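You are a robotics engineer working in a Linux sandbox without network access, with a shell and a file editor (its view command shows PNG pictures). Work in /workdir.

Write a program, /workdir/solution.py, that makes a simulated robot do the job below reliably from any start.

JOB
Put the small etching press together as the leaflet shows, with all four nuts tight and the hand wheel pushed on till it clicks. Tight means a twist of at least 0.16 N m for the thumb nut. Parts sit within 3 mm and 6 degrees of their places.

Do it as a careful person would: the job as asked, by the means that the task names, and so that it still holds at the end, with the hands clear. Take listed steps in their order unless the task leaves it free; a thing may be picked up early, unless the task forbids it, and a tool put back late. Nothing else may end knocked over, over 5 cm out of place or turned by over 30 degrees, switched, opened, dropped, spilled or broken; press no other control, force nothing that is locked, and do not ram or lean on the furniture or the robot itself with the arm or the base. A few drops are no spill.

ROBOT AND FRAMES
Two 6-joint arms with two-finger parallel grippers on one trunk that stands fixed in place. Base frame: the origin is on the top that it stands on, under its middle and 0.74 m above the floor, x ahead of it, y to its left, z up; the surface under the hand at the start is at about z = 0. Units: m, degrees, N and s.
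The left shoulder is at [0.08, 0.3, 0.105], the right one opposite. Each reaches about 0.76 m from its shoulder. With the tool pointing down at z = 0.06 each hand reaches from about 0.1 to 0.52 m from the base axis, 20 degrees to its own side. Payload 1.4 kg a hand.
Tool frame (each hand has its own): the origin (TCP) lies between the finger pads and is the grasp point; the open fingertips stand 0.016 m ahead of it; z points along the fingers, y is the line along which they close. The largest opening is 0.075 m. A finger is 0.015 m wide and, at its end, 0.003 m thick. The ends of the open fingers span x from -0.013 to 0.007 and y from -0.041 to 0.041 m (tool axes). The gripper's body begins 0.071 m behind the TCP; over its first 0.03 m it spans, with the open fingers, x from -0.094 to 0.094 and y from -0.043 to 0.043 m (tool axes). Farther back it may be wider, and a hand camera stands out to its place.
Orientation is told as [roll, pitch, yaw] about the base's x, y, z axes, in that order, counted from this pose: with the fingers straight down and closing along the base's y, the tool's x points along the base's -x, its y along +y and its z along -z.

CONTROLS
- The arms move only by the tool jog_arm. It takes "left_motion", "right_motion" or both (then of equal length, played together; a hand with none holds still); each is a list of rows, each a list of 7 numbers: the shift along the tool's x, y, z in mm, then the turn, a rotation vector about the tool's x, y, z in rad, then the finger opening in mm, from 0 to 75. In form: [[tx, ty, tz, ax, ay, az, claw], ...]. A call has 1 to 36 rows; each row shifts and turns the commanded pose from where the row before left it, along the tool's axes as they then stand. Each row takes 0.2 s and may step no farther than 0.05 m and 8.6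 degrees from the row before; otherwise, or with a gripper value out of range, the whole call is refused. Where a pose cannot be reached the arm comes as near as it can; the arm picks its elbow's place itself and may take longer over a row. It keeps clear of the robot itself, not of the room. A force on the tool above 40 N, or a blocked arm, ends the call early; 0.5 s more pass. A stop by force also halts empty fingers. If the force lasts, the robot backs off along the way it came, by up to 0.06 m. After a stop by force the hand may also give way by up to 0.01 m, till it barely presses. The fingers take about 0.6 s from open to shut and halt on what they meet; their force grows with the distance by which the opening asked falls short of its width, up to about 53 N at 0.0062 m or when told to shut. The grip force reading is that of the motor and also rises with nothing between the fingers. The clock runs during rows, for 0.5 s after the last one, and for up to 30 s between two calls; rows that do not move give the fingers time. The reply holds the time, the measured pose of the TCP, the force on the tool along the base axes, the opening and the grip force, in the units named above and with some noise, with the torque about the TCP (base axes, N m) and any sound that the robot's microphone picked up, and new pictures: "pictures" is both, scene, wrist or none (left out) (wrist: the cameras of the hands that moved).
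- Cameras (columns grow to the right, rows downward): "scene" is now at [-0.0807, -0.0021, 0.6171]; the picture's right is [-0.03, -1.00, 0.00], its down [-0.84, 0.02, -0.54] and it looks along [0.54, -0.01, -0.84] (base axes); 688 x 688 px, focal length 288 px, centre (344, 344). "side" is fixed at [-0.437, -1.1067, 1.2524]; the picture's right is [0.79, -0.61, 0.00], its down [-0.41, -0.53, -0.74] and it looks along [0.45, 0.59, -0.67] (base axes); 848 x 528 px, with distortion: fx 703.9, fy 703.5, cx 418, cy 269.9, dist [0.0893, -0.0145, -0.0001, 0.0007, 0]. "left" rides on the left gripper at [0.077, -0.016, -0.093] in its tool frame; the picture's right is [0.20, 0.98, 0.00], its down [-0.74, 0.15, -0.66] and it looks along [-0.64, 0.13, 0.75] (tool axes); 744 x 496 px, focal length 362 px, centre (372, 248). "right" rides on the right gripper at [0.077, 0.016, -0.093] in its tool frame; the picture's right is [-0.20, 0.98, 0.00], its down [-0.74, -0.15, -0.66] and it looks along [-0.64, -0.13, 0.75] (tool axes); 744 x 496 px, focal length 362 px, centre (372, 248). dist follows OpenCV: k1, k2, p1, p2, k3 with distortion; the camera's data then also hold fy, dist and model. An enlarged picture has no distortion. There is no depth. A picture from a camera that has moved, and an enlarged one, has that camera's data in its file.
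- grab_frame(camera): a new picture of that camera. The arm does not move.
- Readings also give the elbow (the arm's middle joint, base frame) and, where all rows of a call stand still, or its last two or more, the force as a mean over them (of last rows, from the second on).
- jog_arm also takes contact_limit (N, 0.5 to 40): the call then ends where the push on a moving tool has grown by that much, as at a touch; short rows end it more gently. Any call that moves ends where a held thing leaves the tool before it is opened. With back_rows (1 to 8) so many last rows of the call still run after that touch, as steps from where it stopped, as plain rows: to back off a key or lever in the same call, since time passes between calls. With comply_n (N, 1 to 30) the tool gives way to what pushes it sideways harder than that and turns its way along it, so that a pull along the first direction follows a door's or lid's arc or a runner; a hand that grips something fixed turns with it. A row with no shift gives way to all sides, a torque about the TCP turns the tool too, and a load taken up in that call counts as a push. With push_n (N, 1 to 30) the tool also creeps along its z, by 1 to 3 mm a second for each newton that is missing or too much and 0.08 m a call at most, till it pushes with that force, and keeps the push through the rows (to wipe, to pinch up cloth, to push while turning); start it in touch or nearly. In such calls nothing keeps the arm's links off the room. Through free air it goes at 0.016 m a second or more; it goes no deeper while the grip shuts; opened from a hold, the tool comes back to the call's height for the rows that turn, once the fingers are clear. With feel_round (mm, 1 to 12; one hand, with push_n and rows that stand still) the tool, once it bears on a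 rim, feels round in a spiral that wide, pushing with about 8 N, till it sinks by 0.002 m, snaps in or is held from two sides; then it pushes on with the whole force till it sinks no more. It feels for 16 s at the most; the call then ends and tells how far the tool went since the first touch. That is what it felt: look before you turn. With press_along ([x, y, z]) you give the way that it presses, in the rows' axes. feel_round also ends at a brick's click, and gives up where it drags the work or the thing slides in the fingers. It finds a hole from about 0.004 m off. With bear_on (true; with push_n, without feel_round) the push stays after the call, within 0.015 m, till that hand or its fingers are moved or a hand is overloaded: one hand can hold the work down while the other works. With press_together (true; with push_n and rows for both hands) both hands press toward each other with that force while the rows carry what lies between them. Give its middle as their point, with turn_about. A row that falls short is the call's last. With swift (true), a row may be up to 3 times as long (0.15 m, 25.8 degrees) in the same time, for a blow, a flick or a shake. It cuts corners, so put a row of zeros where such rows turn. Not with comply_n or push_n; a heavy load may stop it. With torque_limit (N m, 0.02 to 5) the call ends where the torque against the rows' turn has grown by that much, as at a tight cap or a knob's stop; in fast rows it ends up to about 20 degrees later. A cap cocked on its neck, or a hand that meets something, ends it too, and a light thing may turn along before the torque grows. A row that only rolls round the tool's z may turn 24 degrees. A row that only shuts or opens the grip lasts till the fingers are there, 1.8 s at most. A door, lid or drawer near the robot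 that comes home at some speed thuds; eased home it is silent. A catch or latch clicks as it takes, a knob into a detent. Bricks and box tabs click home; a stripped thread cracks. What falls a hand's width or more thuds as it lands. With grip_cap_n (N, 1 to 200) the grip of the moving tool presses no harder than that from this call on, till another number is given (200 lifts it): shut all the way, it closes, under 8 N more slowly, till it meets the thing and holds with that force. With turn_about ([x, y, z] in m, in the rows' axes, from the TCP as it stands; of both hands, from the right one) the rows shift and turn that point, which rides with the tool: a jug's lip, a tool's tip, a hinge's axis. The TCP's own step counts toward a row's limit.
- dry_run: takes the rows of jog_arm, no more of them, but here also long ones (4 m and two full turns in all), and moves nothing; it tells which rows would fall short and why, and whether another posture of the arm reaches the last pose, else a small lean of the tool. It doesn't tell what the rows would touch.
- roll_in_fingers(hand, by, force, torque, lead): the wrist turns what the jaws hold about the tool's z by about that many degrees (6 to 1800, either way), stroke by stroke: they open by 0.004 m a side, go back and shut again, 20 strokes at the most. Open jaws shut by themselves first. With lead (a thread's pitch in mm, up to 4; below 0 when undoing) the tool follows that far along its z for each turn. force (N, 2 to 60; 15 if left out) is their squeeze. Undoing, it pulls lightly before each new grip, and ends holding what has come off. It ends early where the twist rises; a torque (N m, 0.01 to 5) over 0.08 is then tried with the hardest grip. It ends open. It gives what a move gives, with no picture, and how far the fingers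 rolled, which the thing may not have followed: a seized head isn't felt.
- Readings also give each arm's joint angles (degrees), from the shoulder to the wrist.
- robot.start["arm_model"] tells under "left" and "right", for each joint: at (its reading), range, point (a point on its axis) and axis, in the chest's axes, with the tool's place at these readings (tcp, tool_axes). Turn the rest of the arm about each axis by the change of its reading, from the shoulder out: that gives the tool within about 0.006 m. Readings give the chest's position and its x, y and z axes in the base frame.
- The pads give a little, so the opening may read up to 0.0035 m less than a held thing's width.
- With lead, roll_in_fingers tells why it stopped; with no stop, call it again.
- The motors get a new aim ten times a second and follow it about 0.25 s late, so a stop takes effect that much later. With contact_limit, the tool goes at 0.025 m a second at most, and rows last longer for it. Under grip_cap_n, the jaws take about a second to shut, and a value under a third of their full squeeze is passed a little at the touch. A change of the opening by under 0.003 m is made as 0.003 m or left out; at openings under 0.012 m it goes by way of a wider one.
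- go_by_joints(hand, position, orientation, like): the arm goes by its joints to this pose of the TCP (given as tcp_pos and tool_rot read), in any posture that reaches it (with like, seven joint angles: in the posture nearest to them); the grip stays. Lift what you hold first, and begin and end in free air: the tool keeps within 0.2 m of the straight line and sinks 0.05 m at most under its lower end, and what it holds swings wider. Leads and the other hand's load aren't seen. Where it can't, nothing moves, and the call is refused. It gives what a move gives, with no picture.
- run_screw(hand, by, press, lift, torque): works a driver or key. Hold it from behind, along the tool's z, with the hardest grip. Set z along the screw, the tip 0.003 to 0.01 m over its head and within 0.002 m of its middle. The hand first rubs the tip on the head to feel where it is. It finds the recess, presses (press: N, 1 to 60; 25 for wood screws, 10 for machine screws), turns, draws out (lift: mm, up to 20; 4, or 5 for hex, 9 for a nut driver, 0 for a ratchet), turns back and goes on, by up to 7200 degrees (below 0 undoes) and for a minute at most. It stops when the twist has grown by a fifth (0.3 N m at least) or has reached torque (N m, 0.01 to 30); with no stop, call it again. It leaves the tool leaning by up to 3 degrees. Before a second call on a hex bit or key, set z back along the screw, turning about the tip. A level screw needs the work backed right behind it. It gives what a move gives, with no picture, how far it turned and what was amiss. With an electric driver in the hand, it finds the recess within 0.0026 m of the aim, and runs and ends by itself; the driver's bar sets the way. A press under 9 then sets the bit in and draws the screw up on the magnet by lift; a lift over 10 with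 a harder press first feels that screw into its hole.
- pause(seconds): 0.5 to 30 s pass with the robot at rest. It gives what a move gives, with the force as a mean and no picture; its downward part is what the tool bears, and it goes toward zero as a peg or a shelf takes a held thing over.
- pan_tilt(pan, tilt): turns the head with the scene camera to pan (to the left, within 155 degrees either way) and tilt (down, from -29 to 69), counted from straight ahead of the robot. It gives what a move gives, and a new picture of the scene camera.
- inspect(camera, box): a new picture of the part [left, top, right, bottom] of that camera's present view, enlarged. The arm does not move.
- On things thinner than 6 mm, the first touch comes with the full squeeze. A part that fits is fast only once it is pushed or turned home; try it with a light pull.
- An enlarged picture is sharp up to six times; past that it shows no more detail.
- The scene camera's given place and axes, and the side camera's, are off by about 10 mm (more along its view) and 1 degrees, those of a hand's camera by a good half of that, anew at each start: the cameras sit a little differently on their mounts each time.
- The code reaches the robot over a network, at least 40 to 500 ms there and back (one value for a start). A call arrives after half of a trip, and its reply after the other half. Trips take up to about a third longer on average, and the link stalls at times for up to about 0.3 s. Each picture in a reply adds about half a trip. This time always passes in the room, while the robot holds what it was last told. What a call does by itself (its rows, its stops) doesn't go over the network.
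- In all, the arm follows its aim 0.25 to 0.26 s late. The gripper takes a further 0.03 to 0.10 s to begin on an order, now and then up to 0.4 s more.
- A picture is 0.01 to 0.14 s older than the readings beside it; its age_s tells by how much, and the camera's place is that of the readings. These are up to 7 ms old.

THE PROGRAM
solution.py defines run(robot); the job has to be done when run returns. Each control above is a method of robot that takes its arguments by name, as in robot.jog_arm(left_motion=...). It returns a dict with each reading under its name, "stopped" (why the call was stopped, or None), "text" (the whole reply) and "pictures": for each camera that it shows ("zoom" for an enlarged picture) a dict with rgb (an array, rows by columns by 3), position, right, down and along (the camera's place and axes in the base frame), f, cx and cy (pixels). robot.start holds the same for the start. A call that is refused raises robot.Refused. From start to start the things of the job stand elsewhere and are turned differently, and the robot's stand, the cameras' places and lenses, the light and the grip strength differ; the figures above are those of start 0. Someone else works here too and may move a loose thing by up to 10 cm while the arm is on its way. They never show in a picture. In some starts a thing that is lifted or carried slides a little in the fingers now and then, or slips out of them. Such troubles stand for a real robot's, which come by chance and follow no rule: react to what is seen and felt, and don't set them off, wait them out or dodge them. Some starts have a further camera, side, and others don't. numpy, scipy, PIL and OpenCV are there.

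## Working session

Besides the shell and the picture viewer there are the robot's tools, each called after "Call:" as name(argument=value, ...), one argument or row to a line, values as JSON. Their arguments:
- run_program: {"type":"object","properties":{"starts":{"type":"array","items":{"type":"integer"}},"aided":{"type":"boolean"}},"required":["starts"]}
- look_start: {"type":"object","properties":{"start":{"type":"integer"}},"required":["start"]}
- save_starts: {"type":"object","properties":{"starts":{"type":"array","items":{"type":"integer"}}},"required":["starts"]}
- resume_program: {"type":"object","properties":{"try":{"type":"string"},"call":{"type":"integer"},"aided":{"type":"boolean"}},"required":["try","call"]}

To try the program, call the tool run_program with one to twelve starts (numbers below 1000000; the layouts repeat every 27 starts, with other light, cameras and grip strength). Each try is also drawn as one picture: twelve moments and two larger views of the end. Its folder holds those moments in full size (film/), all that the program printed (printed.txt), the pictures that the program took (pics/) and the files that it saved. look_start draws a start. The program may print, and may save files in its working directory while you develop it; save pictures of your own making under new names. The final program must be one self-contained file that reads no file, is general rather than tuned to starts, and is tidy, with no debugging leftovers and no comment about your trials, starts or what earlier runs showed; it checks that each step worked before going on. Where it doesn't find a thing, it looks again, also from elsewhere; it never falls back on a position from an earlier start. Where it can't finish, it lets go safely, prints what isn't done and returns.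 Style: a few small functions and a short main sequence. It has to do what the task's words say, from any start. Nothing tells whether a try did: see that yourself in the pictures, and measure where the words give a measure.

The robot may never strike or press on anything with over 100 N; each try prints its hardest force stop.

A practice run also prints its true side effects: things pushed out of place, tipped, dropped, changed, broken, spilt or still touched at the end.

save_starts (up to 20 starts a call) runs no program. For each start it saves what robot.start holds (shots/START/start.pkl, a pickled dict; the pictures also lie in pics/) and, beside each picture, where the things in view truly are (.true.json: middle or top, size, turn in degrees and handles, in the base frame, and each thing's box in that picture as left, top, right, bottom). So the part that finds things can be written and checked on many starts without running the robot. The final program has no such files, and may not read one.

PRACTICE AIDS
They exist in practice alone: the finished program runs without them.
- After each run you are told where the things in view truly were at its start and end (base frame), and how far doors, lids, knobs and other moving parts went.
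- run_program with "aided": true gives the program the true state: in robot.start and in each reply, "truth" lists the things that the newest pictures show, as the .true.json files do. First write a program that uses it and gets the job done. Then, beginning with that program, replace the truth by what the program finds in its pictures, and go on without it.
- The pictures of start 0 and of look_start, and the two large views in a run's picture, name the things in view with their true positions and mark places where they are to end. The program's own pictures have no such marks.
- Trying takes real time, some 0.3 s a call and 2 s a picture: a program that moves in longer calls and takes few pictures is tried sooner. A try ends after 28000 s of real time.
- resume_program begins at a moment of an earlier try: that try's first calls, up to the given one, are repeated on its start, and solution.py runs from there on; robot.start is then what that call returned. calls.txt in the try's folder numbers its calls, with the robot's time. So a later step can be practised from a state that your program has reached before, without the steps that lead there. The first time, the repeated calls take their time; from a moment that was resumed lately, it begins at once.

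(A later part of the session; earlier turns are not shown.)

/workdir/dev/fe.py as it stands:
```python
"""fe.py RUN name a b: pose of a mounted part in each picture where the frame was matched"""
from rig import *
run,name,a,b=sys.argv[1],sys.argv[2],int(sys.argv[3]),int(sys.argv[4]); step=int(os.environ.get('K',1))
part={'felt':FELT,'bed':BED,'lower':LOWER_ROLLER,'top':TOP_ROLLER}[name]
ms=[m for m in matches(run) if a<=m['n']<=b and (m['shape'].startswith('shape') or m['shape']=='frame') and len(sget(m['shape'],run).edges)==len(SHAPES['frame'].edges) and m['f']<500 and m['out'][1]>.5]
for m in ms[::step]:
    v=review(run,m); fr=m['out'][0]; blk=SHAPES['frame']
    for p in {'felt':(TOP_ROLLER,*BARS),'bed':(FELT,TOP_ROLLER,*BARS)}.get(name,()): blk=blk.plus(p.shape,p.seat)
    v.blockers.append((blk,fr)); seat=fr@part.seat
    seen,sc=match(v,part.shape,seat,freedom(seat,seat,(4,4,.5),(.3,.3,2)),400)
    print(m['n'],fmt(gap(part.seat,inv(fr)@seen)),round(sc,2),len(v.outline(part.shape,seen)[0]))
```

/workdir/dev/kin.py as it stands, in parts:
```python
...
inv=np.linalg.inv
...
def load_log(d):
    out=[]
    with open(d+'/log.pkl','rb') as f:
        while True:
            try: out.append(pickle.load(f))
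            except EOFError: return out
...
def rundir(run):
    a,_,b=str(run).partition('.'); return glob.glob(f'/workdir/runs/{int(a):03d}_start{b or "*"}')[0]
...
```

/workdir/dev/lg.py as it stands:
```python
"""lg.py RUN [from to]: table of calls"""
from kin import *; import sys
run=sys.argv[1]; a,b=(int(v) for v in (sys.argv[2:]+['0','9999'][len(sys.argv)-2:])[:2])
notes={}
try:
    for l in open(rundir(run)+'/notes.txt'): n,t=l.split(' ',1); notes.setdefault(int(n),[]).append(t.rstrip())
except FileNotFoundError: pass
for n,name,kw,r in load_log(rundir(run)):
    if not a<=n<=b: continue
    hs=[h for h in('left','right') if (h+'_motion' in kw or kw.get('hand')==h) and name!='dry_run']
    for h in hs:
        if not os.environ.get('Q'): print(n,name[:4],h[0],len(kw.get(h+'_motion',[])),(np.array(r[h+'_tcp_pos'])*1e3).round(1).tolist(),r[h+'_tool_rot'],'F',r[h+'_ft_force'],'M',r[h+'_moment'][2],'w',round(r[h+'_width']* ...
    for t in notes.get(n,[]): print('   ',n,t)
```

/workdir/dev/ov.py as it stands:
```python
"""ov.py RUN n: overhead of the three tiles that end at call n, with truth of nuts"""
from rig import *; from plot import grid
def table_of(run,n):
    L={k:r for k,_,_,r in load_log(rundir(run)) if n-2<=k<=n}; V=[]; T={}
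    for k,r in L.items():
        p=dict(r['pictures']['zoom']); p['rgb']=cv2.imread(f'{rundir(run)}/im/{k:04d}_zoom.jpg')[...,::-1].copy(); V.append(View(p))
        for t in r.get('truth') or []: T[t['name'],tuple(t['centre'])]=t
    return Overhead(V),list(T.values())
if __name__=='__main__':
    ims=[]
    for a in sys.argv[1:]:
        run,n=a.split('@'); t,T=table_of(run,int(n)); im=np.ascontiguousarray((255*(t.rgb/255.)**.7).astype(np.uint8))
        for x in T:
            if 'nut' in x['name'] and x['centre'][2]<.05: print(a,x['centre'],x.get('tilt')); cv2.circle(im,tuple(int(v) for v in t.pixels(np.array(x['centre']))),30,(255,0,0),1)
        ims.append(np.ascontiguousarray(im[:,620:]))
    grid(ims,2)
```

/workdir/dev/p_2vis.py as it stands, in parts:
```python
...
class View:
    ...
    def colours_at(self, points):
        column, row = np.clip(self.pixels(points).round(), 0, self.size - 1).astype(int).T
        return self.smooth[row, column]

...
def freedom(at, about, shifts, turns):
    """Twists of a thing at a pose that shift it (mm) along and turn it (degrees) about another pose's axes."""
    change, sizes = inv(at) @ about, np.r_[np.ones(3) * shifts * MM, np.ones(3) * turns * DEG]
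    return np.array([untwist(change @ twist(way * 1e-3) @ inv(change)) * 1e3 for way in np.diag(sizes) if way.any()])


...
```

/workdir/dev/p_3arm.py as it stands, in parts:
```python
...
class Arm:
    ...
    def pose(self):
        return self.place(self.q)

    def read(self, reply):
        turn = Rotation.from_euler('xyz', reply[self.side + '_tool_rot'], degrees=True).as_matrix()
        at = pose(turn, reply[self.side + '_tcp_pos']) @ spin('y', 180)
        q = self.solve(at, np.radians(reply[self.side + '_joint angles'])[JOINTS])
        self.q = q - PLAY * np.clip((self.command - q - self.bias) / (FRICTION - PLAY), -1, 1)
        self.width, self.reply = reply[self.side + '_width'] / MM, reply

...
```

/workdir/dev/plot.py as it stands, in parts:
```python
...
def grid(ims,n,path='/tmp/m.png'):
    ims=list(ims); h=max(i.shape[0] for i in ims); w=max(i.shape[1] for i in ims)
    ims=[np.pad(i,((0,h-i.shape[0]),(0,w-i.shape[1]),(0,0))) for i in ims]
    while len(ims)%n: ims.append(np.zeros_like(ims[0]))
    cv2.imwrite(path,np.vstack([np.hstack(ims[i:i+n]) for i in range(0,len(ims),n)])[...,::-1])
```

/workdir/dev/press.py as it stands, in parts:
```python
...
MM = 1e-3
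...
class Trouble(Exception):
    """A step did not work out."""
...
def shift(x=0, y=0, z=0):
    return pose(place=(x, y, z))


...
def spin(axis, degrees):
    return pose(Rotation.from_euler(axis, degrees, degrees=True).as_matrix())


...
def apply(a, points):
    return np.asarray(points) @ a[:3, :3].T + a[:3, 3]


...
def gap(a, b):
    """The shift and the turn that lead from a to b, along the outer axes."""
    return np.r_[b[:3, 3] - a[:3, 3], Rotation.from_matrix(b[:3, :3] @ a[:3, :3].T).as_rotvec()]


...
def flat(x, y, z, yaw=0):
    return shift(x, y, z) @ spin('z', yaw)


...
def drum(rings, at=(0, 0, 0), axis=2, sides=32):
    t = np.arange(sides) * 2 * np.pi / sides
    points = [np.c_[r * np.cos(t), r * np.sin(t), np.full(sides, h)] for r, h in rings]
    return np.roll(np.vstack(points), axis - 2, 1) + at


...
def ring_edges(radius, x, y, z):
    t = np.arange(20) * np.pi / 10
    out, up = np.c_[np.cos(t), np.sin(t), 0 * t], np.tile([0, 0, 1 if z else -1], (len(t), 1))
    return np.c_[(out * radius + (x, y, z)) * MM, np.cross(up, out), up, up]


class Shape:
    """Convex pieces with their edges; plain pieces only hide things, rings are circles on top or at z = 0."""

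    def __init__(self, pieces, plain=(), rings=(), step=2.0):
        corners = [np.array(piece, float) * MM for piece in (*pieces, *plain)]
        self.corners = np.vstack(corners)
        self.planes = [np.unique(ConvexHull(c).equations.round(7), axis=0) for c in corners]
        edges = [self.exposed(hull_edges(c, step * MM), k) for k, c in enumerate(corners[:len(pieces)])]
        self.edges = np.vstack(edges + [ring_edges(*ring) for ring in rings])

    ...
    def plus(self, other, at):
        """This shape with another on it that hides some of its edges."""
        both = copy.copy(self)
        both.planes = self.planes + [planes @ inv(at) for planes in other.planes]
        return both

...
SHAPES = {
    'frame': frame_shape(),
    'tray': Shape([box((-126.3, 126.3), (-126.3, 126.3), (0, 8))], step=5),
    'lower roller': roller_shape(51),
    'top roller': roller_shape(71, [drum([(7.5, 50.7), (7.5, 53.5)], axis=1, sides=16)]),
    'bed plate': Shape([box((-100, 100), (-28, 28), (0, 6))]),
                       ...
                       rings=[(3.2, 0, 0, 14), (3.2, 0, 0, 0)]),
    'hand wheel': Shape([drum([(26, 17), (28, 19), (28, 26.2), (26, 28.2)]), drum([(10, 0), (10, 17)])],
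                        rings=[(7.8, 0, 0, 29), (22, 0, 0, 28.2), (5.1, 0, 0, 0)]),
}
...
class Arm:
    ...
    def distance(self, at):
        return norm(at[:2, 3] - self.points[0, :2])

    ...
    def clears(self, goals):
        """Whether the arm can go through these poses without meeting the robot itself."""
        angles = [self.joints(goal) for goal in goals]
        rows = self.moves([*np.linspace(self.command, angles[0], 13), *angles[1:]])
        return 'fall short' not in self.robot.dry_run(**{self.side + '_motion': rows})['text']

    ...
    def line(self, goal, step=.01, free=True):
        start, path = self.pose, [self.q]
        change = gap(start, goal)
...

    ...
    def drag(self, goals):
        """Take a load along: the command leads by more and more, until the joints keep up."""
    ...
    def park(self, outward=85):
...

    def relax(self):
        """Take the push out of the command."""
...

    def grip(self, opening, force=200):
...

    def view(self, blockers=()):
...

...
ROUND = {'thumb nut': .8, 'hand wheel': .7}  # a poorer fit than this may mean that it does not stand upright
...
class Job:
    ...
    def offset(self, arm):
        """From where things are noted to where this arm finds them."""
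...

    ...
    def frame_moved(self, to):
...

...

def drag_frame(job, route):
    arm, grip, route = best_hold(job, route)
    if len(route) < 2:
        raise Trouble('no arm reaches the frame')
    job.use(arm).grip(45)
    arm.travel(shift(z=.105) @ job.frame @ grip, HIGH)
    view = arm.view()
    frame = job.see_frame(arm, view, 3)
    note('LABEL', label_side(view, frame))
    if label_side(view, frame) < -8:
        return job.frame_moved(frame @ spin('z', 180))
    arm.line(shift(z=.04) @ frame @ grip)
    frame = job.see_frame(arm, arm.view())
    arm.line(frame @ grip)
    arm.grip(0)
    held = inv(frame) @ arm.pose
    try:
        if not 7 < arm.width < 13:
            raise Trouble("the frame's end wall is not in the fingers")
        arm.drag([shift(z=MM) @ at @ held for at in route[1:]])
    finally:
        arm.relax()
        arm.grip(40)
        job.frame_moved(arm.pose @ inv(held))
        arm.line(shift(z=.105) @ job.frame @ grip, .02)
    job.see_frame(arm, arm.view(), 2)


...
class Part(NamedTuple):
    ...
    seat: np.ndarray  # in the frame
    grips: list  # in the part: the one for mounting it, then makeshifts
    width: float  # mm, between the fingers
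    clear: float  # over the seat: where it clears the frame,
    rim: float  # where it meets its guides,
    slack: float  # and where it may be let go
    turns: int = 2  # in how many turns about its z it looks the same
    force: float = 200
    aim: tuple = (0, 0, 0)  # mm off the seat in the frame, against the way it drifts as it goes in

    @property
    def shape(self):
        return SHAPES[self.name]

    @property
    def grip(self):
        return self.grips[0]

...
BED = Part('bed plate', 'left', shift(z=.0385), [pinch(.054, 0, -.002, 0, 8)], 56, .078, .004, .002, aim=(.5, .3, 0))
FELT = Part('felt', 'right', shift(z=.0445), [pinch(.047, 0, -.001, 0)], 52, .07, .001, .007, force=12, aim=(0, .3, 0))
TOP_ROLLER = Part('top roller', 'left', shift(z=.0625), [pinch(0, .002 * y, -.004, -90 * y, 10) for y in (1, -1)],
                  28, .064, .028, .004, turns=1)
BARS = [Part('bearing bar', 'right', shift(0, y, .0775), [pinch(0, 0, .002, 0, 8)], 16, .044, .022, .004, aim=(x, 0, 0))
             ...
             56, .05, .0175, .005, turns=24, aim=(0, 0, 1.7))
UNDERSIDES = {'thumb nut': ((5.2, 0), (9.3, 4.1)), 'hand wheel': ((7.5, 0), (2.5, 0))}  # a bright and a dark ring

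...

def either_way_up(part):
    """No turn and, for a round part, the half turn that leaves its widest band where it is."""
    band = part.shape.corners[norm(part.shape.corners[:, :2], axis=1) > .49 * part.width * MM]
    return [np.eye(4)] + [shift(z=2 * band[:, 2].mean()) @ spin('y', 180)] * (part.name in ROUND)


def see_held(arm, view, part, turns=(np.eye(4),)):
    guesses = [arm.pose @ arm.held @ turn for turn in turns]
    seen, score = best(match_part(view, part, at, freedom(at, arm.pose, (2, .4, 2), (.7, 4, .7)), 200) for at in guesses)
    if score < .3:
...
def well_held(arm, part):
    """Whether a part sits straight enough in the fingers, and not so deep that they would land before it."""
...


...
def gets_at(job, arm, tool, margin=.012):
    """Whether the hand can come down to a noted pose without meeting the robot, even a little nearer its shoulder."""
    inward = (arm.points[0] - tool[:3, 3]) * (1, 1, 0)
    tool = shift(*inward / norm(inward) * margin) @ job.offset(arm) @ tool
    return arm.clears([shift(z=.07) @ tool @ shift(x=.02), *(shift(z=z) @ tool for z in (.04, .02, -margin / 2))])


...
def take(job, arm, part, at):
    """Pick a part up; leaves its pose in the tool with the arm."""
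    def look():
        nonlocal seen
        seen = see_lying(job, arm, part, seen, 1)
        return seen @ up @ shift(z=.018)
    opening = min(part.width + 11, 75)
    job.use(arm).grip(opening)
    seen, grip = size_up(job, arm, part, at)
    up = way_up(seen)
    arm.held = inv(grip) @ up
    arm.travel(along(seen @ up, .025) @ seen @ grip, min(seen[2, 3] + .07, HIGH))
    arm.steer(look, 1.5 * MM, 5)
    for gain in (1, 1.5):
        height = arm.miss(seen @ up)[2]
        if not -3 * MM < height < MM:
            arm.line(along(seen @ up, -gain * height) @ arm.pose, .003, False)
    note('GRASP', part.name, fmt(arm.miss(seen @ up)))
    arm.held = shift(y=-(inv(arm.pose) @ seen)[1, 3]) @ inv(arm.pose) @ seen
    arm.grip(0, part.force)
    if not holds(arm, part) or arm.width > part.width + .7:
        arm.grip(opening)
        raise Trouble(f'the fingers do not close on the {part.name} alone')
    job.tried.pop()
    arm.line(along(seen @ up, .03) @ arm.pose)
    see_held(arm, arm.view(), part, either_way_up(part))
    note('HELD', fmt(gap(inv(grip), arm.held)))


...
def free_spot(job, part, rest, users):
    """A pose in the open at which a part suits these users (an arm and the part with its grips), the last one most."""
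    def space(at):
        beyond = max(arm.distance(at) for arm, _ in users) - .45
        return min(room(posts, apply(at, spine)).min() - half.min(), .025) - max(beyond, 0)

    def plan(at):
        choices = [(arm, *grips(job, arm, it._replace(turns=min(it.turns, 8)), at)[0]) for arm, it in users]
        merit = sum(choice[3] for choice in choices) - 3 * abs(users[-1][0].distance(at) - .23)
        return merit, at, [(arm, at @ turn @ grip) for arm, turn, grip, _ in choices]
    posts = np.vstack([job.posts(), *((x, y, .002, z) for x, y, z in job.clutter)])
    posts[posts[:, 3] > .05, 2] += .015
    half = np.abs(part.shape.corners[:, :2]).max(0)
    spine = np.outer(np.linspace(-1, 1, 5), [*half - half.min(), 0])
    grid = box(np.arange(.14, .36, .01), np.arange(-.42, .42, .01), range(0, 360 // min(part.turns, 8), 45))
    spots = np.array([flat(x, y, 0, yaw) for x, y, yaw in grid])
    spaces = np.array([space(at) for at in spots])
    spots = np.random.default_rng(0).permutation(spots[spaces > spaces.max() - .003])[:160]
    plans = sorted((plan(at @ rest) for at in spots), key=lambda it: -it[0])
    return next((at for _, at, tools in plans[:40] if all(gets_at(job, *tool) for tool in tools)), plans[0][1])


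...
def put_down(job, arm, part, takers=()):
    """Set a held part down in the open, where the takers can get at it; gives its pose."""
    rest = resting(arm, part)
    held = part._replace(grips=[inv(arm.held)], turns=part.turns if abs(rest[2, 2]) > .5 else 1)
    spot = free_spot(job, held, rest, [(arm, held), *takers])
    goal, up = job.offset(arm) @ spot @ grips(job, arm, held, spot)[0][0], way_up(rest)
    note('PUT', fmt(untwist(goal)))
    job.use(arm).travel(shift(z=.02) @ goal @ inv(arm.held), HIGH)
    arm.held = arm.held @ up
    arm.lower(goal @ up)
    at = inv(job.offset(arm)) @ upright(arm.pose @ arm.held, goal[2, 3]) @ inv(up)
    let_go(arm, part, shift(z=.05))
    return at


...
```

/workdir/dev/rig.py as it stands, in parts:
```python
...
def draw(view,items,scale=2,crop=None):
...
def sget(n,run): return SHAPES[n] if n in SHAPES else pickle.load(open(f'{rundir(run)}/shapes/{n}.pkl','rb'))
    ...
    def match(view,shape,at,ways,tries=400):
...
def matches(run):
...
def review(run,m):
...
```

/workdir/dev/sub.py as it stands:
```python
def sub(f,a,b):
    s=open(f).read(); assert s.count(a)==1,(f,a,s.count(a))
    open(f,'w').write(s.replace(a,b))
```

```bash
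cd /workdir/dev; grep -E "SIZE|GRASP|HELD|PUT|TROUBLE|SURVEY" ../runs/041_start95/notes.txt | awk '$1>1300' | cut -c1-200;  J=1 python3 lg.py 41.95 1368 1376 | grep -v "follow miss" | grep -v " match " | cut -c1-235; python3 - <<'E'
from rig import *; import collections
for run in ('41.95','41.97','41.98'):
    print(run,collections.Counter(a for k,a,b,r in load_log(rundir(run))))
E
```

```text
1333 SURVEY [221.5 39.7 0.0 | 0.0 0.0 2.7] [20.0 -12.7 0.0 | 0.0 0.0 0.0] 2 {'hand wheel': [[243.0, -257.0]]}
1338 SIZE hand wheel [211.8 -261.7 -1.6 | -0.7 0.3 -0.0] tilt 1 slant 0
1344 GRASP hand wheel [1.1 -0.1 -1.9 | -0.5 -0.1 -0.1]
1347 HELD [1.2 0.0 -1.6 | -0.3 0.4 -0.1]
1353 PUT [123.4 -122.2 0.0 | 0.0 0.0 60.0]
1373 SIZE hand wheel [150.9 -125.2 5.7 | 1.7 2.2 60.0] tilt 3 slant 0
1375 TROUBLE the left arm was stopped (out of reach)
1391 SURVEY [221.5 39.7 0.0 | 0.0 0.0 2.7] [21.8 -12.6 0.0 | 0.0 0.0 0.0] 2 {'hand wheel': [[154.0, -122.0]]}
1397 SIZE hand wheel [125.6 -124.5 0.5 | -0.5 0.2 -0.0] tilt 1 slant 0
1403 GRASP hand wheel [1.1 0.4 -0.5 | -0.3 0.1 0.3]
1406 HELD [1.0 0.0 -0.2 | -0.2 -0.4 0.3]
1482 PUT [143.4 -102.2 0.0 | 0.0 0.0 15.0]
1502 SIZE hand wheel [168.7 -100.3 2.1 | 7.2 2.6 14.9] tilt 8 slant 0
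1511 GRASP hand wheel [-1.1 -1.8 1.5 | -0.6 -0.1 0.0]
1514 HELD [-0.7 0.4 1.1 | -0.6 0.3 -0.4]
1368 jog_ l 1 [84.7, 543.1, 152.0] [-2.2, 3.1, 85.1] F [0.5, 2.4, 0.8] M 0.03 w 66.7 0 ('q', [-85.6, 6.5, 92.2, 84.4, 87.8, -0.5])  
1370 jog_ l 36 [401.2, 252.0, 144.6] [10.6, 16.8, -64.6] F [-8.8, 4.8, -4.3] M 0.11 w 66.7 0 ('q', [22.0, 25.7, 73.6, 85.7, 109.1, -43.4])  
1371 jog_ l 24 [159.9, -108.7, 143.7] [3.9, 33.6, -167.6] F [2.6, 10.2, -3.2] M 0.06 w 66.7 0 ('q', [93.8, 37.9, 61.9, 86.3, 123.3, -73.2])  
1372 jog_ l 4 [161.2, -110.6, 108.9] [1.3, 33.1, -166.4] F [0.3, 11.0, -0.3] M -0.14 w 66.7 0 ('q', [93.1, 42.1, 62.5, 84.5, 121.9, -71.1])  
    1373 SIZE hand wheel [150.9 -125.2 5.7 | 1.7 2.2 60.0] tilt 3 slant 0
1374 jog_ l 5 [143.5, -118.1, 74.3] [-2.3, 31.2, -167.5] F [3.0, 13.9, -2.6] M -0.09 w 66.7 0 ('q', [94.5, 48.3, 58.8, 85.4, 118.9, -69.2])  
1375 jog_ l 3 [143.4, -118.6, 73.5] [-2.4, 31.2, -167.6] F [2.4, 13.6, -2.0] M -0.05 w 66.7 0 ('q', [94.5, 48.5, 58.6, 85.5, 118.8, -69.1])  ["left hand out of reach, approached as far as the arm can: row 1 (row 1: the arm would meet t
    1375 TROUBLE the left arm was stopped (out of reach)
1376 jog_ l 2 [143.3, -118.7, 73.5] [-2.4, 31.2, -167.6] F [3.6, 12.6, -1.7] M -0.1 w 66.7 0 ('q', [94.5, 48.5, 58.6, 85.5, 118.8, -69.1])  
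41.95 Counter({'jog_arm': 936, 'dry_run': 271, 'grab_frame': 254, 'go_by_joints': 68, 'inspect': 34, 'pan_tilt': 12, 'start': 1})
41.97 Counter({'jog_arm': 907, 'dry_run': 238, 'grab_frame': 230, 'go_by_joints': 69, 'inspect': 34, 'pan_tilt': 12, 'start': 1})
41.98 Counter({'jog_arm': 711, 'grab_frame': 225, 'go_by_joints': 59, 'dry_run': 14, 'inspect': 10, 'pan_tilt': 4, 'start': 1})
```

```bash
cd /workdir/dev; cat pl1.py; grep -h -E "PUT" ../runs/041_start9[5679]/notes.txt | cut -c1-60 | paste - - - ; python3 - <<'E'
from rig import *; import collections
for run in ('41.95','41.96','41.97'):
    c=collections.Counter(); seq=''
    for k,a,b,r in load_log(rundir(run)):
        if a=='dry_run':
            t=r['text']; bad='fall short' in t; seq+=(list(b)[0][0].upper() if bad else list(b)[0][0])
            if bad: c[list(b)[0][0],t.split('(')[1][:70] if '(' in t else t[:70]]+=1
        elif seq and seq[-1]!=' ': seq+=' '
    print(run,seq); print(c.most_common(4))
E
```

```text
from ov import *
import time
class Rb:
    def __init__(s,run): L=load_log(rundir(run)); s.start=dict(L[0][3]); s.n=0
P.note=lambda *a:None; P.fmt=fmt
for run in sys.argv[1:]:
    n=int([l for l in open(rundir(run)+'/notes.txt') if 'SURVEY' in l][0].split()[0])
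    top,_=table_of(run,n); job=Job(Rb(run),[LOWER_ROLLER, BED, FELT, TOP_ROLLER, *BARS, *NUTS, WHEEL])
    for arm in job.arms:
        for piece in (drum([(45, 0), (45, 150)]), box((-35, 35), (-100, 100), (0,))): top.cover(MM * np.array(piece) + arm.points[0] * (1, 1, 0))
    find_frame(job,top); job.trays=top.trays(); job.loose=top.parts([p.name for p in job.todo]); job.clutter=[p for t in job.trays for p in top.clutter(t)]
    st=frame_station(job); out=[]; f0=job.frame; cnt=[len(v) for v in job.loose.values()]
    for k in range(5):
        m=gap(job.frame,st)
        if norm(m[:2])<.018 and abs(m[5])<7*DEG: break
        route=frame_route(job,st); arm,grip,part=best_hold(job,route); out.append(f'{arm.side[0]}{len(part)}/{len(route)}')
        if len(part)<2: break
        job.frame=job.noted=part[-1]
    share_out(job); t0=time.time()
    job.clutter=[p for p in job.clutter if min(norm(apply(inv(a),p)[:2]/(.033,.04)) if n=='felt' else 9 for n,v in job.loose.items() for a in v)>1]
    job.loose={'hand wheel':job.loose['hand wheel']}
    nut=job.todo[6]; ns=free_spot(job,nut,[(job.right,nut._replace(grips=[nut.grip])),(job.left,nut)]) if nut.side=='left' else None
    job.loose={}
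    users=[(job.right,WHEEL._replace(grips=WHEEL.grips[1:])),(job.left,WHEEL)]; ws=free_spot(job,WHEEL,users); g=grips(job,job.left,WHEEL,ws)[0]
    print(run,cnt,(f0[:2,3]*1e3).round(),round(yaw_of(f0)),'->',(st[:2,3]*1e3).round(),out,nut.side,'nut',ns is not None and (ns[:2,3]*1e3).round(),'wheel',(ws[:2,3]*1e3).round(),round(slant(WHEEL,g[1])),round(g[2],2),round(time.time()-t0))
314 PUT [133.8 -144.3 0.0 | 0.0 0.0 45.0]	510 PUT [166.0 -133.8 9.0 | 0.0 0.0 90.0]	592 PUT [164.6 -75.1 9.0 | 0.0 0.0 0.0]
668 PUT [143.9 -83.6 0.0 | 0.0 0.0 0.0]	822 PUT [155.7 -83.4 0.0 | 0.0 0.0 0.0]	1008 PUT [154.5 -82.3 0.0 | 0.0 0.0 0.0]
1179 PUT [143.8 -82.3 0.0 | 0.0 0.0 0.0]	1353 PUT [123.4 -122.2 0.0 | 0.0 0.0 60.0]	1482 PUT [143.4 -102.2 0.0 | 0.0 0.0 15.0]
418 PUT [272.7 -77.9 0.0 | 0.0 0.0 45.0]	584 PUT [264.5 -77.6 0.0 | 0.0 0.0 60.0]	800 PUT [264.1 -77.9 0.0 | 0.0 0.0 60.0]
952 PUT [271.8 -76.8 0.0 | 0.0 0.0 45.0]	1120 PUT [315.6 -109.8 28.0 | -35.2 -84.9 -35.2]	1158 PUT [322.7 277.3 28.0 | -35.2 -84.9 -35.2]
1200 PUT [302.7 277.3 28.0 | -35.2 -84.9 -35.2]	1240 PUT [300.0 280.0 0.0 | 0.0 0.0 0.0]	391 PUT [133.4 -29.7 9.0 | 0.0 0.0 90.0]
578 PUT [133.6 -30.2 9.0 | 0.0 0.0 90.0]	673 PUT [132.7 0.2 0.0 | 0.0 0.0 75.0]	847 PUT [132.3 -0.5 0.0 | 0.0 0.0 75.0]
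1024 PUT [132.1 0.0 0.0 | 0.0 0.0 75.0]	1188 PUT [132.7 0.6 0.0 | 0.0 0.0 75.0]	1398 PUT [182.4 -89.0 0.0 | 0.0 0.0 60.0]
1060 PUT [190.0 110.0 0.0 | 0.0 0.0 45.0]		
41.95 l l r rLrLrLrLrLrLrLrLrLrLrLrLrLrLrLrLrLrLrLrLrLrLrLrLrLrLrLrLrLrLrLrLrLrLrLrLrLrLrl l l r rLrLrLrLrLrLrLrLrLrLrLrLrLrLrLrLrLrLrLrLrLrLrLrLrLrLrLrLrLrLrLrLrLrLrLrLrLrLrLrL l r rl l r rl l r rl l r rl l r rl l r rLrLrl l r rLrLrLrLrLrLrLrLrLrLrLrLrLrLrLrLrLrLrLrLrLrLrLrLrLrLrLrLrLrLrLrLrLrLrLrLrLrL l 
[(('l', 'row 11: the arm would meet the other arm; short by 0.009 m and 1.0 deg'), 3), (('l', 'row 13: the arm would meet the other arm; short by 0.009 m and 0.0 deg'), 2), (('l', 'row 12: the arm would meet the other arm; short by 0.092 m and 10.0 de'), 2), (('l', 'row 11: the arm would meet the other arm; short by 0.023 m and 3.0 deg'), 2)]
41.96 l l l l l l r rLrLrLrLrLrLrLrLrLrLrLrLrLrLrLrLrLrLrLrLrLrLrLrLrLrLrLrLrLrLrLrL l r rl l r rLrLrLrLrLrLrLrLrLrLrLrLrLrLrLrLrLrLrLrLrLrLrLrLrLrLrLrLrLrLrLrLrL l r rl l r rLrLrLrl l l ll l l ll l l Lll l 
[(('l', 'row 11: the arm would meet the other arm; short by 0.028 m and 4.0 deg'), 3), (('l', 'row 11: the arm would meet the other arm; short by 0.004 m and 1.0 deg'), 2), (('l', 'row 11: the arm would meet the other arm; short by 0.012 m and 2.0 deg'), 2), (('l', 'row 11: the arm would meet the other arm; short by 0.006 m and 1.0 deg'), 2)]
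41.97 l l l l r rLrLrLrLrLrLrLrLrLrLrLrLrLrLrLrLrLrLrLrLrLrLrLrLrLrLrLrLrLrLrLrLrLrLrLrLrLrLrLrL l r r rLrLrLrLrLrLrLrLrLrLrLrLrLrLrLrLrLrLrLrLrLrLrLrLrLrLrLrLrLrLrLrLrLrLrLrLrLrLrLrL l r r rl l r rl l r rl l r rl l r rLrLrLrLrLrLrLrLrLrLrLrLrLrLrLrLrLrLrLrLrLrLrLrLrl l 
[(('l', 'row 9: the arm would meet the other arm; short by 0.022 m and 5.0 degr'), 4), (('l', 'row 9: the arm would meet the other arm; short by 0.009 m and 2.0 degr'), 3), (('l', 'row 9: the arm would meet the other arm; short by 0.033 m and 7.0 degr'), 3), (('l', 'row 9: the arm would meet the other arm; short by 0.019 m and 4.0 degr'), 3)]
```

```bash
cd /workdir/dev; grep -E "SIZE|GRASP|HELD|PUT|TROUBLE|SURVEY" ../runs/041_start96/notes.txt | awk '$1>1085' | cut -c1-200; python3 - <<'E'
from rig import *; import collections
n=0
for k,a,b,r in load_log(rundir('41.95')):
    if a=='dry_run' and 'fall short' in r['text'] and k>1406:
        n+=1
        if n%12==1: print(k,r['text'][:900],'\n')
E
```

```text
1097 SURVEY [263.1 120.1 0.0 | 0.0 0.0 2.6] [0.3 7.7 0.0 | 0.0 0.0 0.0] 2 {'hand wheel': [[89.0, -54.0]]}
1103 SIZE hand wheel [95.9 -60.9 -1.3 | -0.6 0.8 -0.0] tilt 1 slant 35
1109 GRASP hand wheel [-1.2 -0.7 0.2 | 0.0 0.3 -0.4]
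1112 HELD [-26.3 -0.0 -36.5 | 0.9 179.8 0.3]
1120 PUT [315.6 -109.8 28.0 | -35.2 -84.9 -35.2]
1139 SIZE hand wheel [272.4 -64.4 16.1 | 75.5 -6.6 153.3] tilt 52 slant 22
1144 SIZE hand wheel [274.2 -66.8 14.4 | 72.0 -6.5 154.8] tilt 50 slant 92
1153 GRASP hand wheel [1.4 -1.5 2.0 | -0.2 0.0 -0.3]
1156 HELD [-36.8 0.0 -23.2 | -0.9 179.8 -1.2]
1158 PUT [322.7 277.3 28.0 | -35.2 -84.9 -35.2]
1175 SIZE hand wheel [294.9 307.5 25.5 | 101.8 -41.5 100.8] tilt 91 slant 22
1180 SIZE hand wheel [295.8 307.8 24.8 | 101.6 -42.0 100.3] tilt 91 slant 92
1195 GRASP hand wheel [5.4 1.2 1.9 | 1.2 -1.6 -0.0]
1198 HELD [-35.5 0.3 -18.7 | 0.3 -178.5 -1.7]
1200 PUT [302.7 277.3 28.0 | -35.2 -84.9 -35.2]
1217 SIZE hand wheel [270.2 308.6 26.0 | 101.6 -41.7 100.6] tilt 91 slant 22
1222 SIZE hand wheel [270.7 310.1 24.7 | 101.8 -41.8 100.5] tilt 91 slant 92
1234 GRASP hand wheel [0.5 0.4 0.9 | 0.6 -0.8 -0.3]
1237 HELD [-0.2 0.3 1.1 | 0.6 0.5 -0.0]
1240 PUT [300.0 280.0 0.0 | 0.0 0.0 0.0]
1256 SIZE hand wheel [294.0 276.7 -0.7 | -2.0 -0.9 -0.2] tilt 2 slant 0
1264 GRASP hand wheel [-0.2 0.0 -0.8 | -0.1 -0.3 0.2]
1267 HELD [0.3 0.2 -1.0 | -0.4 0.6 0.1]
1408 left hand would fall short: row 10, 11, 12, 13, 14, 15 (row 10: the arm would meet the other arm; short by 0.008 m and 2.0 degrees; no clear posture reaches the last pose from here; it does with the tool turned by [9.0, -11.0, 5.0] degrees about the base axes) 

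1432 left hand would fall short: row 11, 12, 13, 14, 15 (row 11: the arm would meet the other arm; short by 0.076 m and 17.0 degrees; no clear posture reaches the last pose from here; it does with the tool turned by [0.0, -15.0, -1.0] degrees about the base axes) 

1456 left hand would fall short: row 11, 12, 13, 14, 15 (row 11: the arm would meet the other arm; short by 0.095 m and 22.0 degrees; another posture of the arm reaches the last pose) 

1480 left hand would fall short: row 10, 11, 12, 13, 14, 15 (row 10: the arm would meet the other arm; short by 0.02 m and 5.0 degrees; no clear posture reaches the last pose from here; it does with the tool turned by [9.0, -11.0, 5.0] degrees about the base axes) 
```

```bash
cd /workdir/dev; grep -E "^(1112|1156|1198|1237|1267) match" ../runs/041_start96/notes.txt; python3 - <<'E'
from rig import *; from plot import grid
run='41.96'; M=matches(run); ims=[]
for n in (1112,1156,1198,1237):
    for m in [m for m in M if m['n']==n]:
        v=review(run,m); im=draw(v,[(SHAPES['hand wheel'],m['out'][0])],2,40); im=np.ascontiguousarray(cv2.resize(im,(360,360))); 
        seen=m['out'][0]; eye=apply(inv(seen),v.pose[:3,3]); br=[np.median(v.colours_at(apply(seen,MM*drum([r])))[:,0]) for r in UNDERSIDES['hand wheel']]
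        cv2.putText(im,f"{n} {m['out'][1]:.2f} c{eye[2]/norm(eye):.2f} {br[0]:.0f}/{br[1]:.0f}",(3,16),0,.55,(255,255,0),2); ims.append(im)
grid(ims,4)
E
```

```text
1112 match hand wheel 0.73 moved [0.5 -0.4 -0.0 | -0.1 -0.5 -0.0]
1112 match hand wheel 0.75 moved [0.2 -0.3 -0.0 | 0.2 -0.5 -0.0]
1156 match hand wheel 0.58 moved [-3.2 0.8 2.9 | 0.7 2.5 -0.2]
1156 match hand wheel 0.80 moved [0.5 -0.1 0.4 | 0.7 -0.3 -0.7]
1198 match hand wheel 0.75 moved [0.1 -0.2 -0.5 | 0.0 -0.1 0.4]
1198 match hand wheel 0.78 moved [0.4 0.0 -0.5 | -0.0 -0.2 0.4]
1237 match hand wheel 0.76 moved [0.3 0.1 -0.1 | -0.1 -0.3 0.0]
1237 match hand wheel 0.75 moved [0.3 -0.1 -0.3 | -0.4 -0.5 -0.1]
1267 match hand wheel 0.87 moved [-0.1 0.2 0.2 | -0.1 0.3 -0.1]
1267 match hand wheel 0.69 moved [0.1 0.2 0.3 | -0.1 0.2 -0.0]
```

View /tmp/m.png

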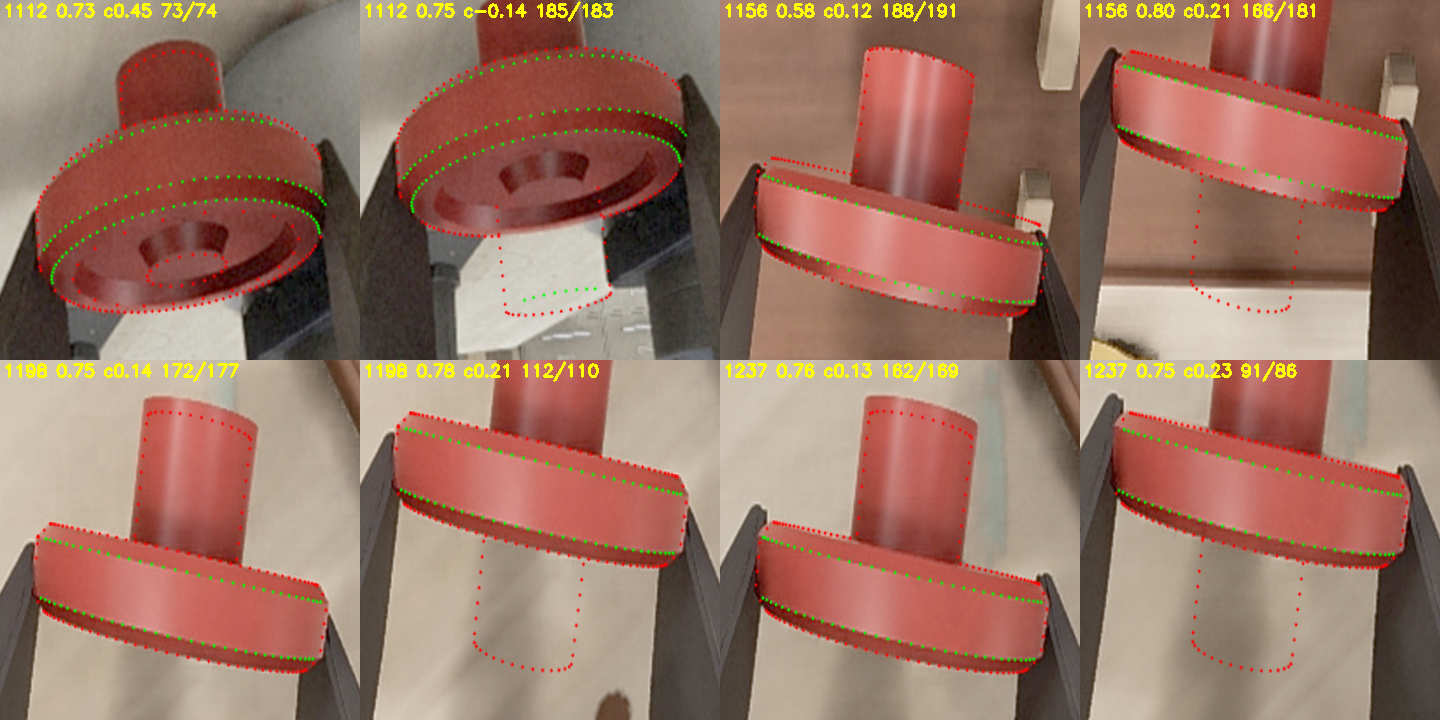

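```bash
cd /workdir/dev; cat > wf.py <<'E'
from rig import *; from plot import grid
def wheel(h=0,rh=10,z0=17,z1=28.2,c=2,rb=5.1):
    s=Shape([drum([(28-c,z0),(28,z0+c),(28,z1-c),(28-c,z1)]),drum([(rh,-h),(rh,z0)])],rings=[(7.8,0,0,29),(22,0,0,28.2)])
    r=ring_edges(rb,0,0,0); r[:,2]=-h*MM; s.edges=np.vstack([s.edges,r]); return s
V=[]
for run,n,k in (('41.96',1112,0),('41.96',1198,0),('41.96',1237,0),('40.1',147,1),('40.1',181,0),('41.96',1234,0),('41.96',1195,0),('41.96',1267,0),('41.98',1010,0),('41.99',1135,0)):
    ms=[m for m in matches(run) if n-3<=m['n']<=n and m['shape']=='hand wheel']; ms=[m for m in ms if m['n']==ms[-1]['n']]; m=ms[k]; V.append((review(run,m),m['out'][0]))
def sc(**k):
    s=wheel(**k); r=[match(v,s,at,freedom(at,at,1,1.5),100)[1] for v,at in V]; print(k,np.round(r,2),round(np.mean(r),3))
for h in (0,1,1.5,2,2.5,3,3.5): sc(h=h)
for z0 in (16.5,17.5,18,18.5): sc(h=2.5,z0=z0)
for rh in (9.5,10.3,10.6): sc(h=2.5,rh=rh)
for c in (1.5,2.5): sc(h=2.5,c=c)
E
python3 wf.py
```

```text
{'h': 0} [0.71 0.79 0.74 0.73 0.71 0.7  0.8  0.87 0.86 0.87] 0.779
{'h': 1} [0.72 0.78 0.72 0.75 0.71 0.7  0.78 0.87 0.86 0.87] 0.775
{'h': 1.5} [0.76 0.84 0.77 0.79 0.71 0.79 0.86 0.87 0.86 0.87] 0.813
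{'h': 2} [0.79 0.86 0.82 0.79 0.72 0.81 0.86 0.87 0.86 0.87] 0.825
{'h': 2.5} [0.76 0.79 0.76 0.8  0.72 0.76 0.79 0.87 0.86 0.87] 0.799
{'h': 3} [0.74 0.77 0.7  0.74 0.74 0.73 0.77 0.87 0.86 0.87] 0.781
{'h': 3.5} [0.73 0.77 0.73 0.73 0.74 0.73 0.79 0.87 0.86 0.87] 0.781
{'h': 2.5, 'z0': 16.5} [0.6  0.79 0.75 0.79 0.72 0.73 0.84 0.87 0.86 0.87] 0.783
{'h': 2.5, 'z0': 17.5} [0.77 0.76 0.69 0.78 0.74 0.71 0.73 0.87 0.86 0.87] 0.777
{'h': 2.5, 'z0': 18} [0.63 0.4  0.63 0.73 0.74 0.64 0.68 0.87 0.86 0.87] 0.706
{'h': 2.5, 'z0': 18.5} [0.59 0.52 0.45 0.65 0.74 0.58 0.44 0.87 0.86 0.87] 0.656
{'h': 2.5, 'rh': 9.5} [0.76 0.82 0.76 0.7  0.74 0.81 0.79 0.87 0.86 0.87] 0.798
{'h': 2.5, 'rh': 10.3} [0.75 0.77 0.81 0.85 0.75 0.81 0.81 0.87 0.86 0.87] 0.814
{'h': 2.5, 'rh': 10.6} [0.77 0.8  0.78 0.82 0.84 0.82 0.89 0.87 0.86 0.87] 0.832
{'h': 2.5, 'c': 1.5} [0.69 0.62 0.64 0.72 0.7  0.65 0.64 0.86 0.83 0.84] 0.719
{'h': 2.5, 'c': 2.5} [0.66 0.55 0.59 0.73 0.63 0.59 0.6  0.77 0.86 0.88] 0.686
```

```bash
cd /workdir/dev; cat > e.py <<'E'
from sub import sub
sub('p_1geo.py','[0, 0, 1 if z else -1]','[0, 0, 1 if z > 0 else -1]')
sub('p_1geo.py','rings are circles on top or at z = 0.','rings are circles on top or underneath.')
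sub('p_1geo.py','drum([(10, 0), (10, 17)])]','drum([(10.5, -2), (10.5, 17)])]')
sub('p_1geo.py','(5.1, 0, 0, 0)]','(5.1, 0, 0, -2)]')
sub('p_6part.py',"((7.5, 0), (2.5, 0))}","((7.5, -2), (2.5, -2))}")
sub('p_6part.py','''def either_way_up(part):
    """No turn and, for a round part, the half turn that leaves its widest band where it is."""
    band = part.shape.corners[norm(part.shape.corners[:, :2], axis=1) > .49 * part.width * MM]
    return [np.eye(4)] + [shift(z=2 * band[:, 2].mean()) @ spin('y', 180)] * (part.name in ROUND)


def see_held(arm, view, part, turns=(np.eye(4),)):
    guesses = [arm.pose @ arm.held @ turn for turn in turns]
''','''def turned_over(part):
    """The half turn that leaves a round part's widest band where it is."""
    band = part.shape.corners[norm(part.shape.corners[:, :2], axis=1) > .49 * part.width * MM]
    return shift(z=2 * band[:, 2].mean()) @ spin('y', 180)


def see_held(arm, view, part, either_way_up=False):
    guesses = [arm.pose @ arm.held] + ([arm.pose @ arm.held @ turned_over(part)] if either_way_up else [])
''')
sub('p_6part.py','see_held(arm, arm.view(), part, either_way_up(part))','see_held(arm, arm.view(), part, part.name in ROUND and well_held(arm, part))')
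sub('p_6part.py','force=12, aim=(0, .3, 0))','force=12, aim=(0, .5, 0))')
sub('p_6part.py','28, .064, .028, .004, turns=1)','28, .064, .028, .004, turns=1, aim=(0, -.8, 0))')
sub('p_6part.py','# mm off the seat in the frame, against the way it drifts as it goes in','# mm off the seat in the frame, to allow for how it is shifted on its way in and later')
sub('p_6part.py','''    """Whether the hand can come down to a noted pose without meeting the robot, even a little nearer its shoulder."""
    inward = (arm.points[0] - tool[:3, 3]) * (1, 1, 0)
    tool = shift(*inward / norm(inward) * margin) @ job.offset(arm) @ tool
    return arm.clears([shift(z=.07) @ tool @ shift(x=.02), *(shift(z=z) @ tool for z in (.04, .02, -margin / 2))])
''','''    """Whether the hand can come down to a noted pose, and a little to each side, without meeting the robot."""
    tool, sides = job.offset(arm) @ tool, margin * np.array([(-1, 0), (0, 1), (1, 0), (0, -1)])
    around = [shift(*side, z) @ tool for z in (.025, -margin / 2) for side in sides]
    return arm.clears([shift(z=.07) @ tool @ shift(x=.02), *around])
''')
sub('p_6part.py','''        merit = sum(choice[3] for choice in choices) - 3 * abs(users[-1][0].distance(at) - .23)
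''','''        merit = sum(choice[3] for choice in choices) + 100 * space(at) - 3 * abs(users[-1][0].distance(at) - .23)
''')
sub('p_6part.py','''    spots = np.array([flat(x, y, 0, yaw) for x, y, yaw in grid])
    spaces = np.array([space(at) for at in spots])
    spots = np.random.default_rng(0).permutation(spots[spaces > spaces.max() - .003])[:160]
    plans = sorted((plan(at @ rest) for at in spots), key=lambda it: -it[0])
    return next((at for _, at, tools in plans[:40] if all(gets_at(job, *tool) for tool in tools)), plans[0][1])
''','''    scatter = np.random.default_rng(0).uniform
    spots = sorted((flat(x, y, 0, yaw) for x, y, yaw in grid), key=lambda at: scatter(0, .003) - space(at))[:200]
    plans = sorted((plan(at) for at in spots), key=lambda it: -it[0])
    return next((at for _, at, tools in plans[:80] if all(gets_at(job, *tool) for tool in tools)), plans[0][1])
''')
sub('p_6part.py','''    def plan(at):
        choices''','''    def plan(spot):
        at = spot @ rest
        choices''')
sub('p_6part.py','100 * space(at) - 3','100 * space(spot) - 3')
sub('p_6part.py','''    spot = free_spot(job, held, rest, [(arm, held), *takers])
''','''    if any(taker is not arm for taker, _ in takers):
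        arm.park(30)
    spot = free_spot(job, held, rest, [(arm, held), *takers])
''')
sub('p_5job.py','''    try:
        if not 7 < arm.width < 13:
            raise Trouble("the frame's end wall is not in the fingers")
        arm.drag([shift(z=MM) @ at @ held for at in route[1:]])
    finally:
        arm.relax()
        arm.grip(40)
        job.frame_moved(arm.pose @ inv(held))
        arm.line(shift(z=.105) @ job.frame @ grip, .02)
''','''    if 7 < arm.width < 13:
        with contextlib.suppress(Trouble):
            arm.drag([shift(z=MM) @ at @ held for at in route[1:]])
    arm.relax()
    arm.grip(40)
    job.frame_moved(arm.pose @ inv(held))
    arm.line(shift(z=.105) @ job.frame @ grip, .02)
''')
sub('p_5job.py','''def drag_frame(job, route):
''','''def drag_frame(job, route):
    """Take the frame along its route as far as one hold goes, and see where it has got to."""
''')
E
python3 e.py; python3 build.py; awk 'length>124' press.py | grep -v "note(" ; K=1 python3 fe.py 41.96 bed 148 340 | awk 'NR%2==0' | head -30
```

```text
169 [0.0 -0.0 0.0 | -0.0 0.0 -0.0] 0.0 0
173 [-1.6 1.1 -0.1 | -0.1 0.1 -0.3] 0.97 59
178 [-1.3 0.8 -0.4 | 0.0 0.2 -0.0] 1.0 70
204 [-1.4 0.4 -0.9 | 0.1 0.1 -0.2] 0.98 138
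208 [-1.4 0.2 -0.8 | 0.1 0.0 -0.0] 0.98 187
212 [-1.5 0.2 -0.8 | 0.1 0.0 -0.1] 0.99 191
216 [-1.4 0.1 -0.8 | 0.1 0.0 -0.1] 0.99 184
227 [-2.0 0.1 -1.1 | 0.2 -0.0 0.0] 0.98 165
252 [-2.3 1.0 -0.1 | 0.1 0.1 0.2] 0.96 83
256 [-2.4 1.1 -0.1 | 0.0 0.1 0.1] 0.96 82
260 [-2.3 1.1 -0.1 | 0.0 0.0 0.1] 0.96 81
264 [-2.4 1.1 -0.1 | 0.1 0.1 0.1] 0.93 85
268 [-2.2 1.1 -0.1 | 0.0 0.1 0.1] 0.94 84
272 [-2.2 1.1 -0.1 | 0.0 0.1 0.1] 0.93 87
276 [-2.1 1.0 -0.2 | 0.1 0.1 0.1] 0.97 90
280 [-2.4 1.0 -0.1 | 0.0 0.1 0.1] 0.95 88
290 [-2.5 0.7 -0.0 | 0.0 0.1 0.3] 1.0 83
313 [-1.5 -1.6 -0.0 | 0.0 0.0 1.7] 0.7 43
317 [-2.1 2.3 -0.1 | -0.0 0.0 -0.9] 0.61 80
321 [-2.3 2.9 -0.0 | -0.0 0.1 -1.4] 0.65 68
328 [0.2 0.9 0.2 | 0.1 0.0 0.0] 0.63 94
```

```bash
cd /workdir/dev; cat > fb.py <<'E'
"""bed and felt in the pictures round the top roller's laying in"""
from rig import *; import re
A=[]
for run in sys.argv[1:]:
    d=rundir(run); N=open(d+'/notes.txt').read(); g=lambda t:re.findall(r'(\d+) '+t+r' \[(\S+) (\S+)',N)
    if not g('SEAT top roller'): continue
    n=int(g('SEAT top roller')[-1][0]); nf=int(g('SEAT felt')[-1][0]); M=[m for m in matches(run) if nf<m['n']<=n and m['shape'].startswith('shape') and len(sget(m['shape'],run).edges)==len(SHAPES['frame'].edges) and m['f']<500 and m['out'][1]>.5]
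    row=[]
    for part,t in ((BED,'bed plate'),(FELT,'felt')):
        row+=[float(x) for x in g('LOW '+t)[-1][1:]+g('SEAT '+t)[-1][1:]]
        for m in (M[1],M[-1]):
            v=review(run,m); fr=m['out'][0]; blk=SHAPES['frame']
            for p in (FELT,)*(part is BED)+(TOP_ROLLER,)*(m is M[-1]): blk=blk.plus(p.shape,p.seat)
            v.blockers.append((blk,fr)); seat=fr@part.seat
            seen,sc=match(v,part.shape,seat,freedom(seat,seat,(3,3,.5),(.3,.3,2)),300); row+=list(gap(part.seat,inv(fr)@seen)[:2]*1e3)
    A.append(row); print(run.ljust(7),' | '.join(' '.join(f'{x:+.1f}' for x in row[k:k+2]) for k in range(0,16,2)))
for f in (np.mean,np.std): r=f(A,0); print(f.__name__.ljust(7),' | '.join(' '.join(f'{x:+.1f}' for x in r[k:k+2]) for k in range(0,16,2)))
E
echo "        bed: LOW | SEAT | before top | after top || felt the same"; python3 fb.py 41.95 41.96 41.97 41.98 41.99 41.104 37.20 37.21 37.22 37.23 37.24 37.25 34.41 34.42 34.43 34.46 2>&1 | tail -30
```

```text
        bed: LOW | SEAT | before top | after top || felt the same
41.95   -0.1 +0.0 | -0.3 -0.1 | -0.6 +0.1 | -0.5 +0.0 | -0.6 +0.3 | -0.5 +1.5 | -0.6 +0.8 | -0.5 +0.9
41.96   +0.4 +0.8 | -0.7 +0.7 | -1.4 +0.1 | -2.0 +0.1 | -0.3 +0.6 | -0.6 +0.3 | -0.8 -0.3 | -1.0 -0.4
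41.97   +0.7 +0.9 | +1.0 +0.6 | -0.0 -2.1 | -0.3 -1.9 | -0.5 -0.8 | -1.2 -1.3 | -1.4 -1.8 | -1.4 -2.0
41.98   +0.5 -0.1 | +0.3 -0.2 | +0.3 -0.7 | +0.3 -0.5 | +0.7 +0.2 | +0.6 +0.2 | +0.5 -0.3 | +0.6 -0.3
41.99   -0.1 +0.5 | -0.3 +0.3 | -0.2 -0.2 | -0.3 -0.7 | +0.1 +0.6 | +0.1 +0.6 | -0.1 +0.3 | +0.0 +0.3
41.104  +0.8 -0.1 | +0.6 -0.1 | +0.4 -0.8 | +0.4 -1.0 | -0.1 -0.2 | -0.3 -0.1 | -0.4 -0.5 | -0.4 -0.7
37.20   +0.3 -1.0 | -0.1 -1.0 | -0.6 -1.6 | -0.5 -1.5 | -0.8 +0.3 | -0.8 +0.5 | -0.8 +0.1 | -0.4 +0.0
37.21   -0.1 -1.1 | +0.0 -0.8 | -0.7 -1.8 | -0.6 -1.7 | -0.3 +0.0 | -0.3 +0.0 | -0.7 -0.2 | -0.3 -0.0
37.22   -0.4 +0.1 | -0.8 -0.1 | -1.3 -0.8 | -1.1 -0.8 | -0.3 -0.2 | -0.6 -0.1 | -0.7 -0.4 | -0.7 -0.4
37.23   +0.8 +0.0 | +0.5 +0.3 | -0.3 +0.3 | -0.4 +0.4 | +0.2 +0.4 | -0.0 +0.5 | +0.1 +0.2 | +0.2 -0.1
37.24   +0.2 -0.7 | -0.5 -0.4 | -1.0 -1.4 | -1.0 -1.3 | -0.6 +0.2 | -0.9 +0.3 | -0.8 +0.1 | -0.7 +0.1
37.25   -0.2 +0.2 | -0.3 +0.1 | -0.9 -0.7 | -0.7 -1.0 | +0.7 +0.0 | +0.7 +0.0 | +0.7 +0.1 | +0.8 -0.1
34.41   +1.1 +0.4 | +0.9 +0.8 | +0.4 -1.1 | +0.3 -1.1 | +0.1 +0.5 | -0.1 +0.6 | +0.1 +0.3 | +0.2 +0.4
34.42   -0.0 +0.6 | -0.6 +0.3 | -0.9 +0.3 | -0.6 +0.5 | -0.1 +0.4 | -0.4 +0.4 | -0.4 -0.2 | -0.1 -0.2
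34.43   -0.6 +0.8 | -1.4 +0.8 | -2.3 -1.3 | -2.0 -1.9 | -0.4 -0.9 | -0.9 -1.0 | -1.0 -1.3 | -0.4 -1.9
34.46   +0.7 +0.5 | +1.0 +0.4 | +0.7 -0.4 | +0.7 -0.5 | -0.5 +0.3 | -0.6 +0.2 | -0.8 +0.4 | -0.5 +0.3
mean    +0.2 +0.1 | -0.0 +0.1 | -0.5 -0.7 | -0.5 -0.8 | -0.2 +0.1 | -0.4 +0.2 | -0.5 -0.2 | -0.3 -0.2
std     +0.5 +0.6 | +0.7 +0.5 | +0.8 +0.7 | +0.8 +0.7 | +0.4 +0.4 | +0.5 +0.6 | +0.5 +0.6 | +0.5 +0.7
```

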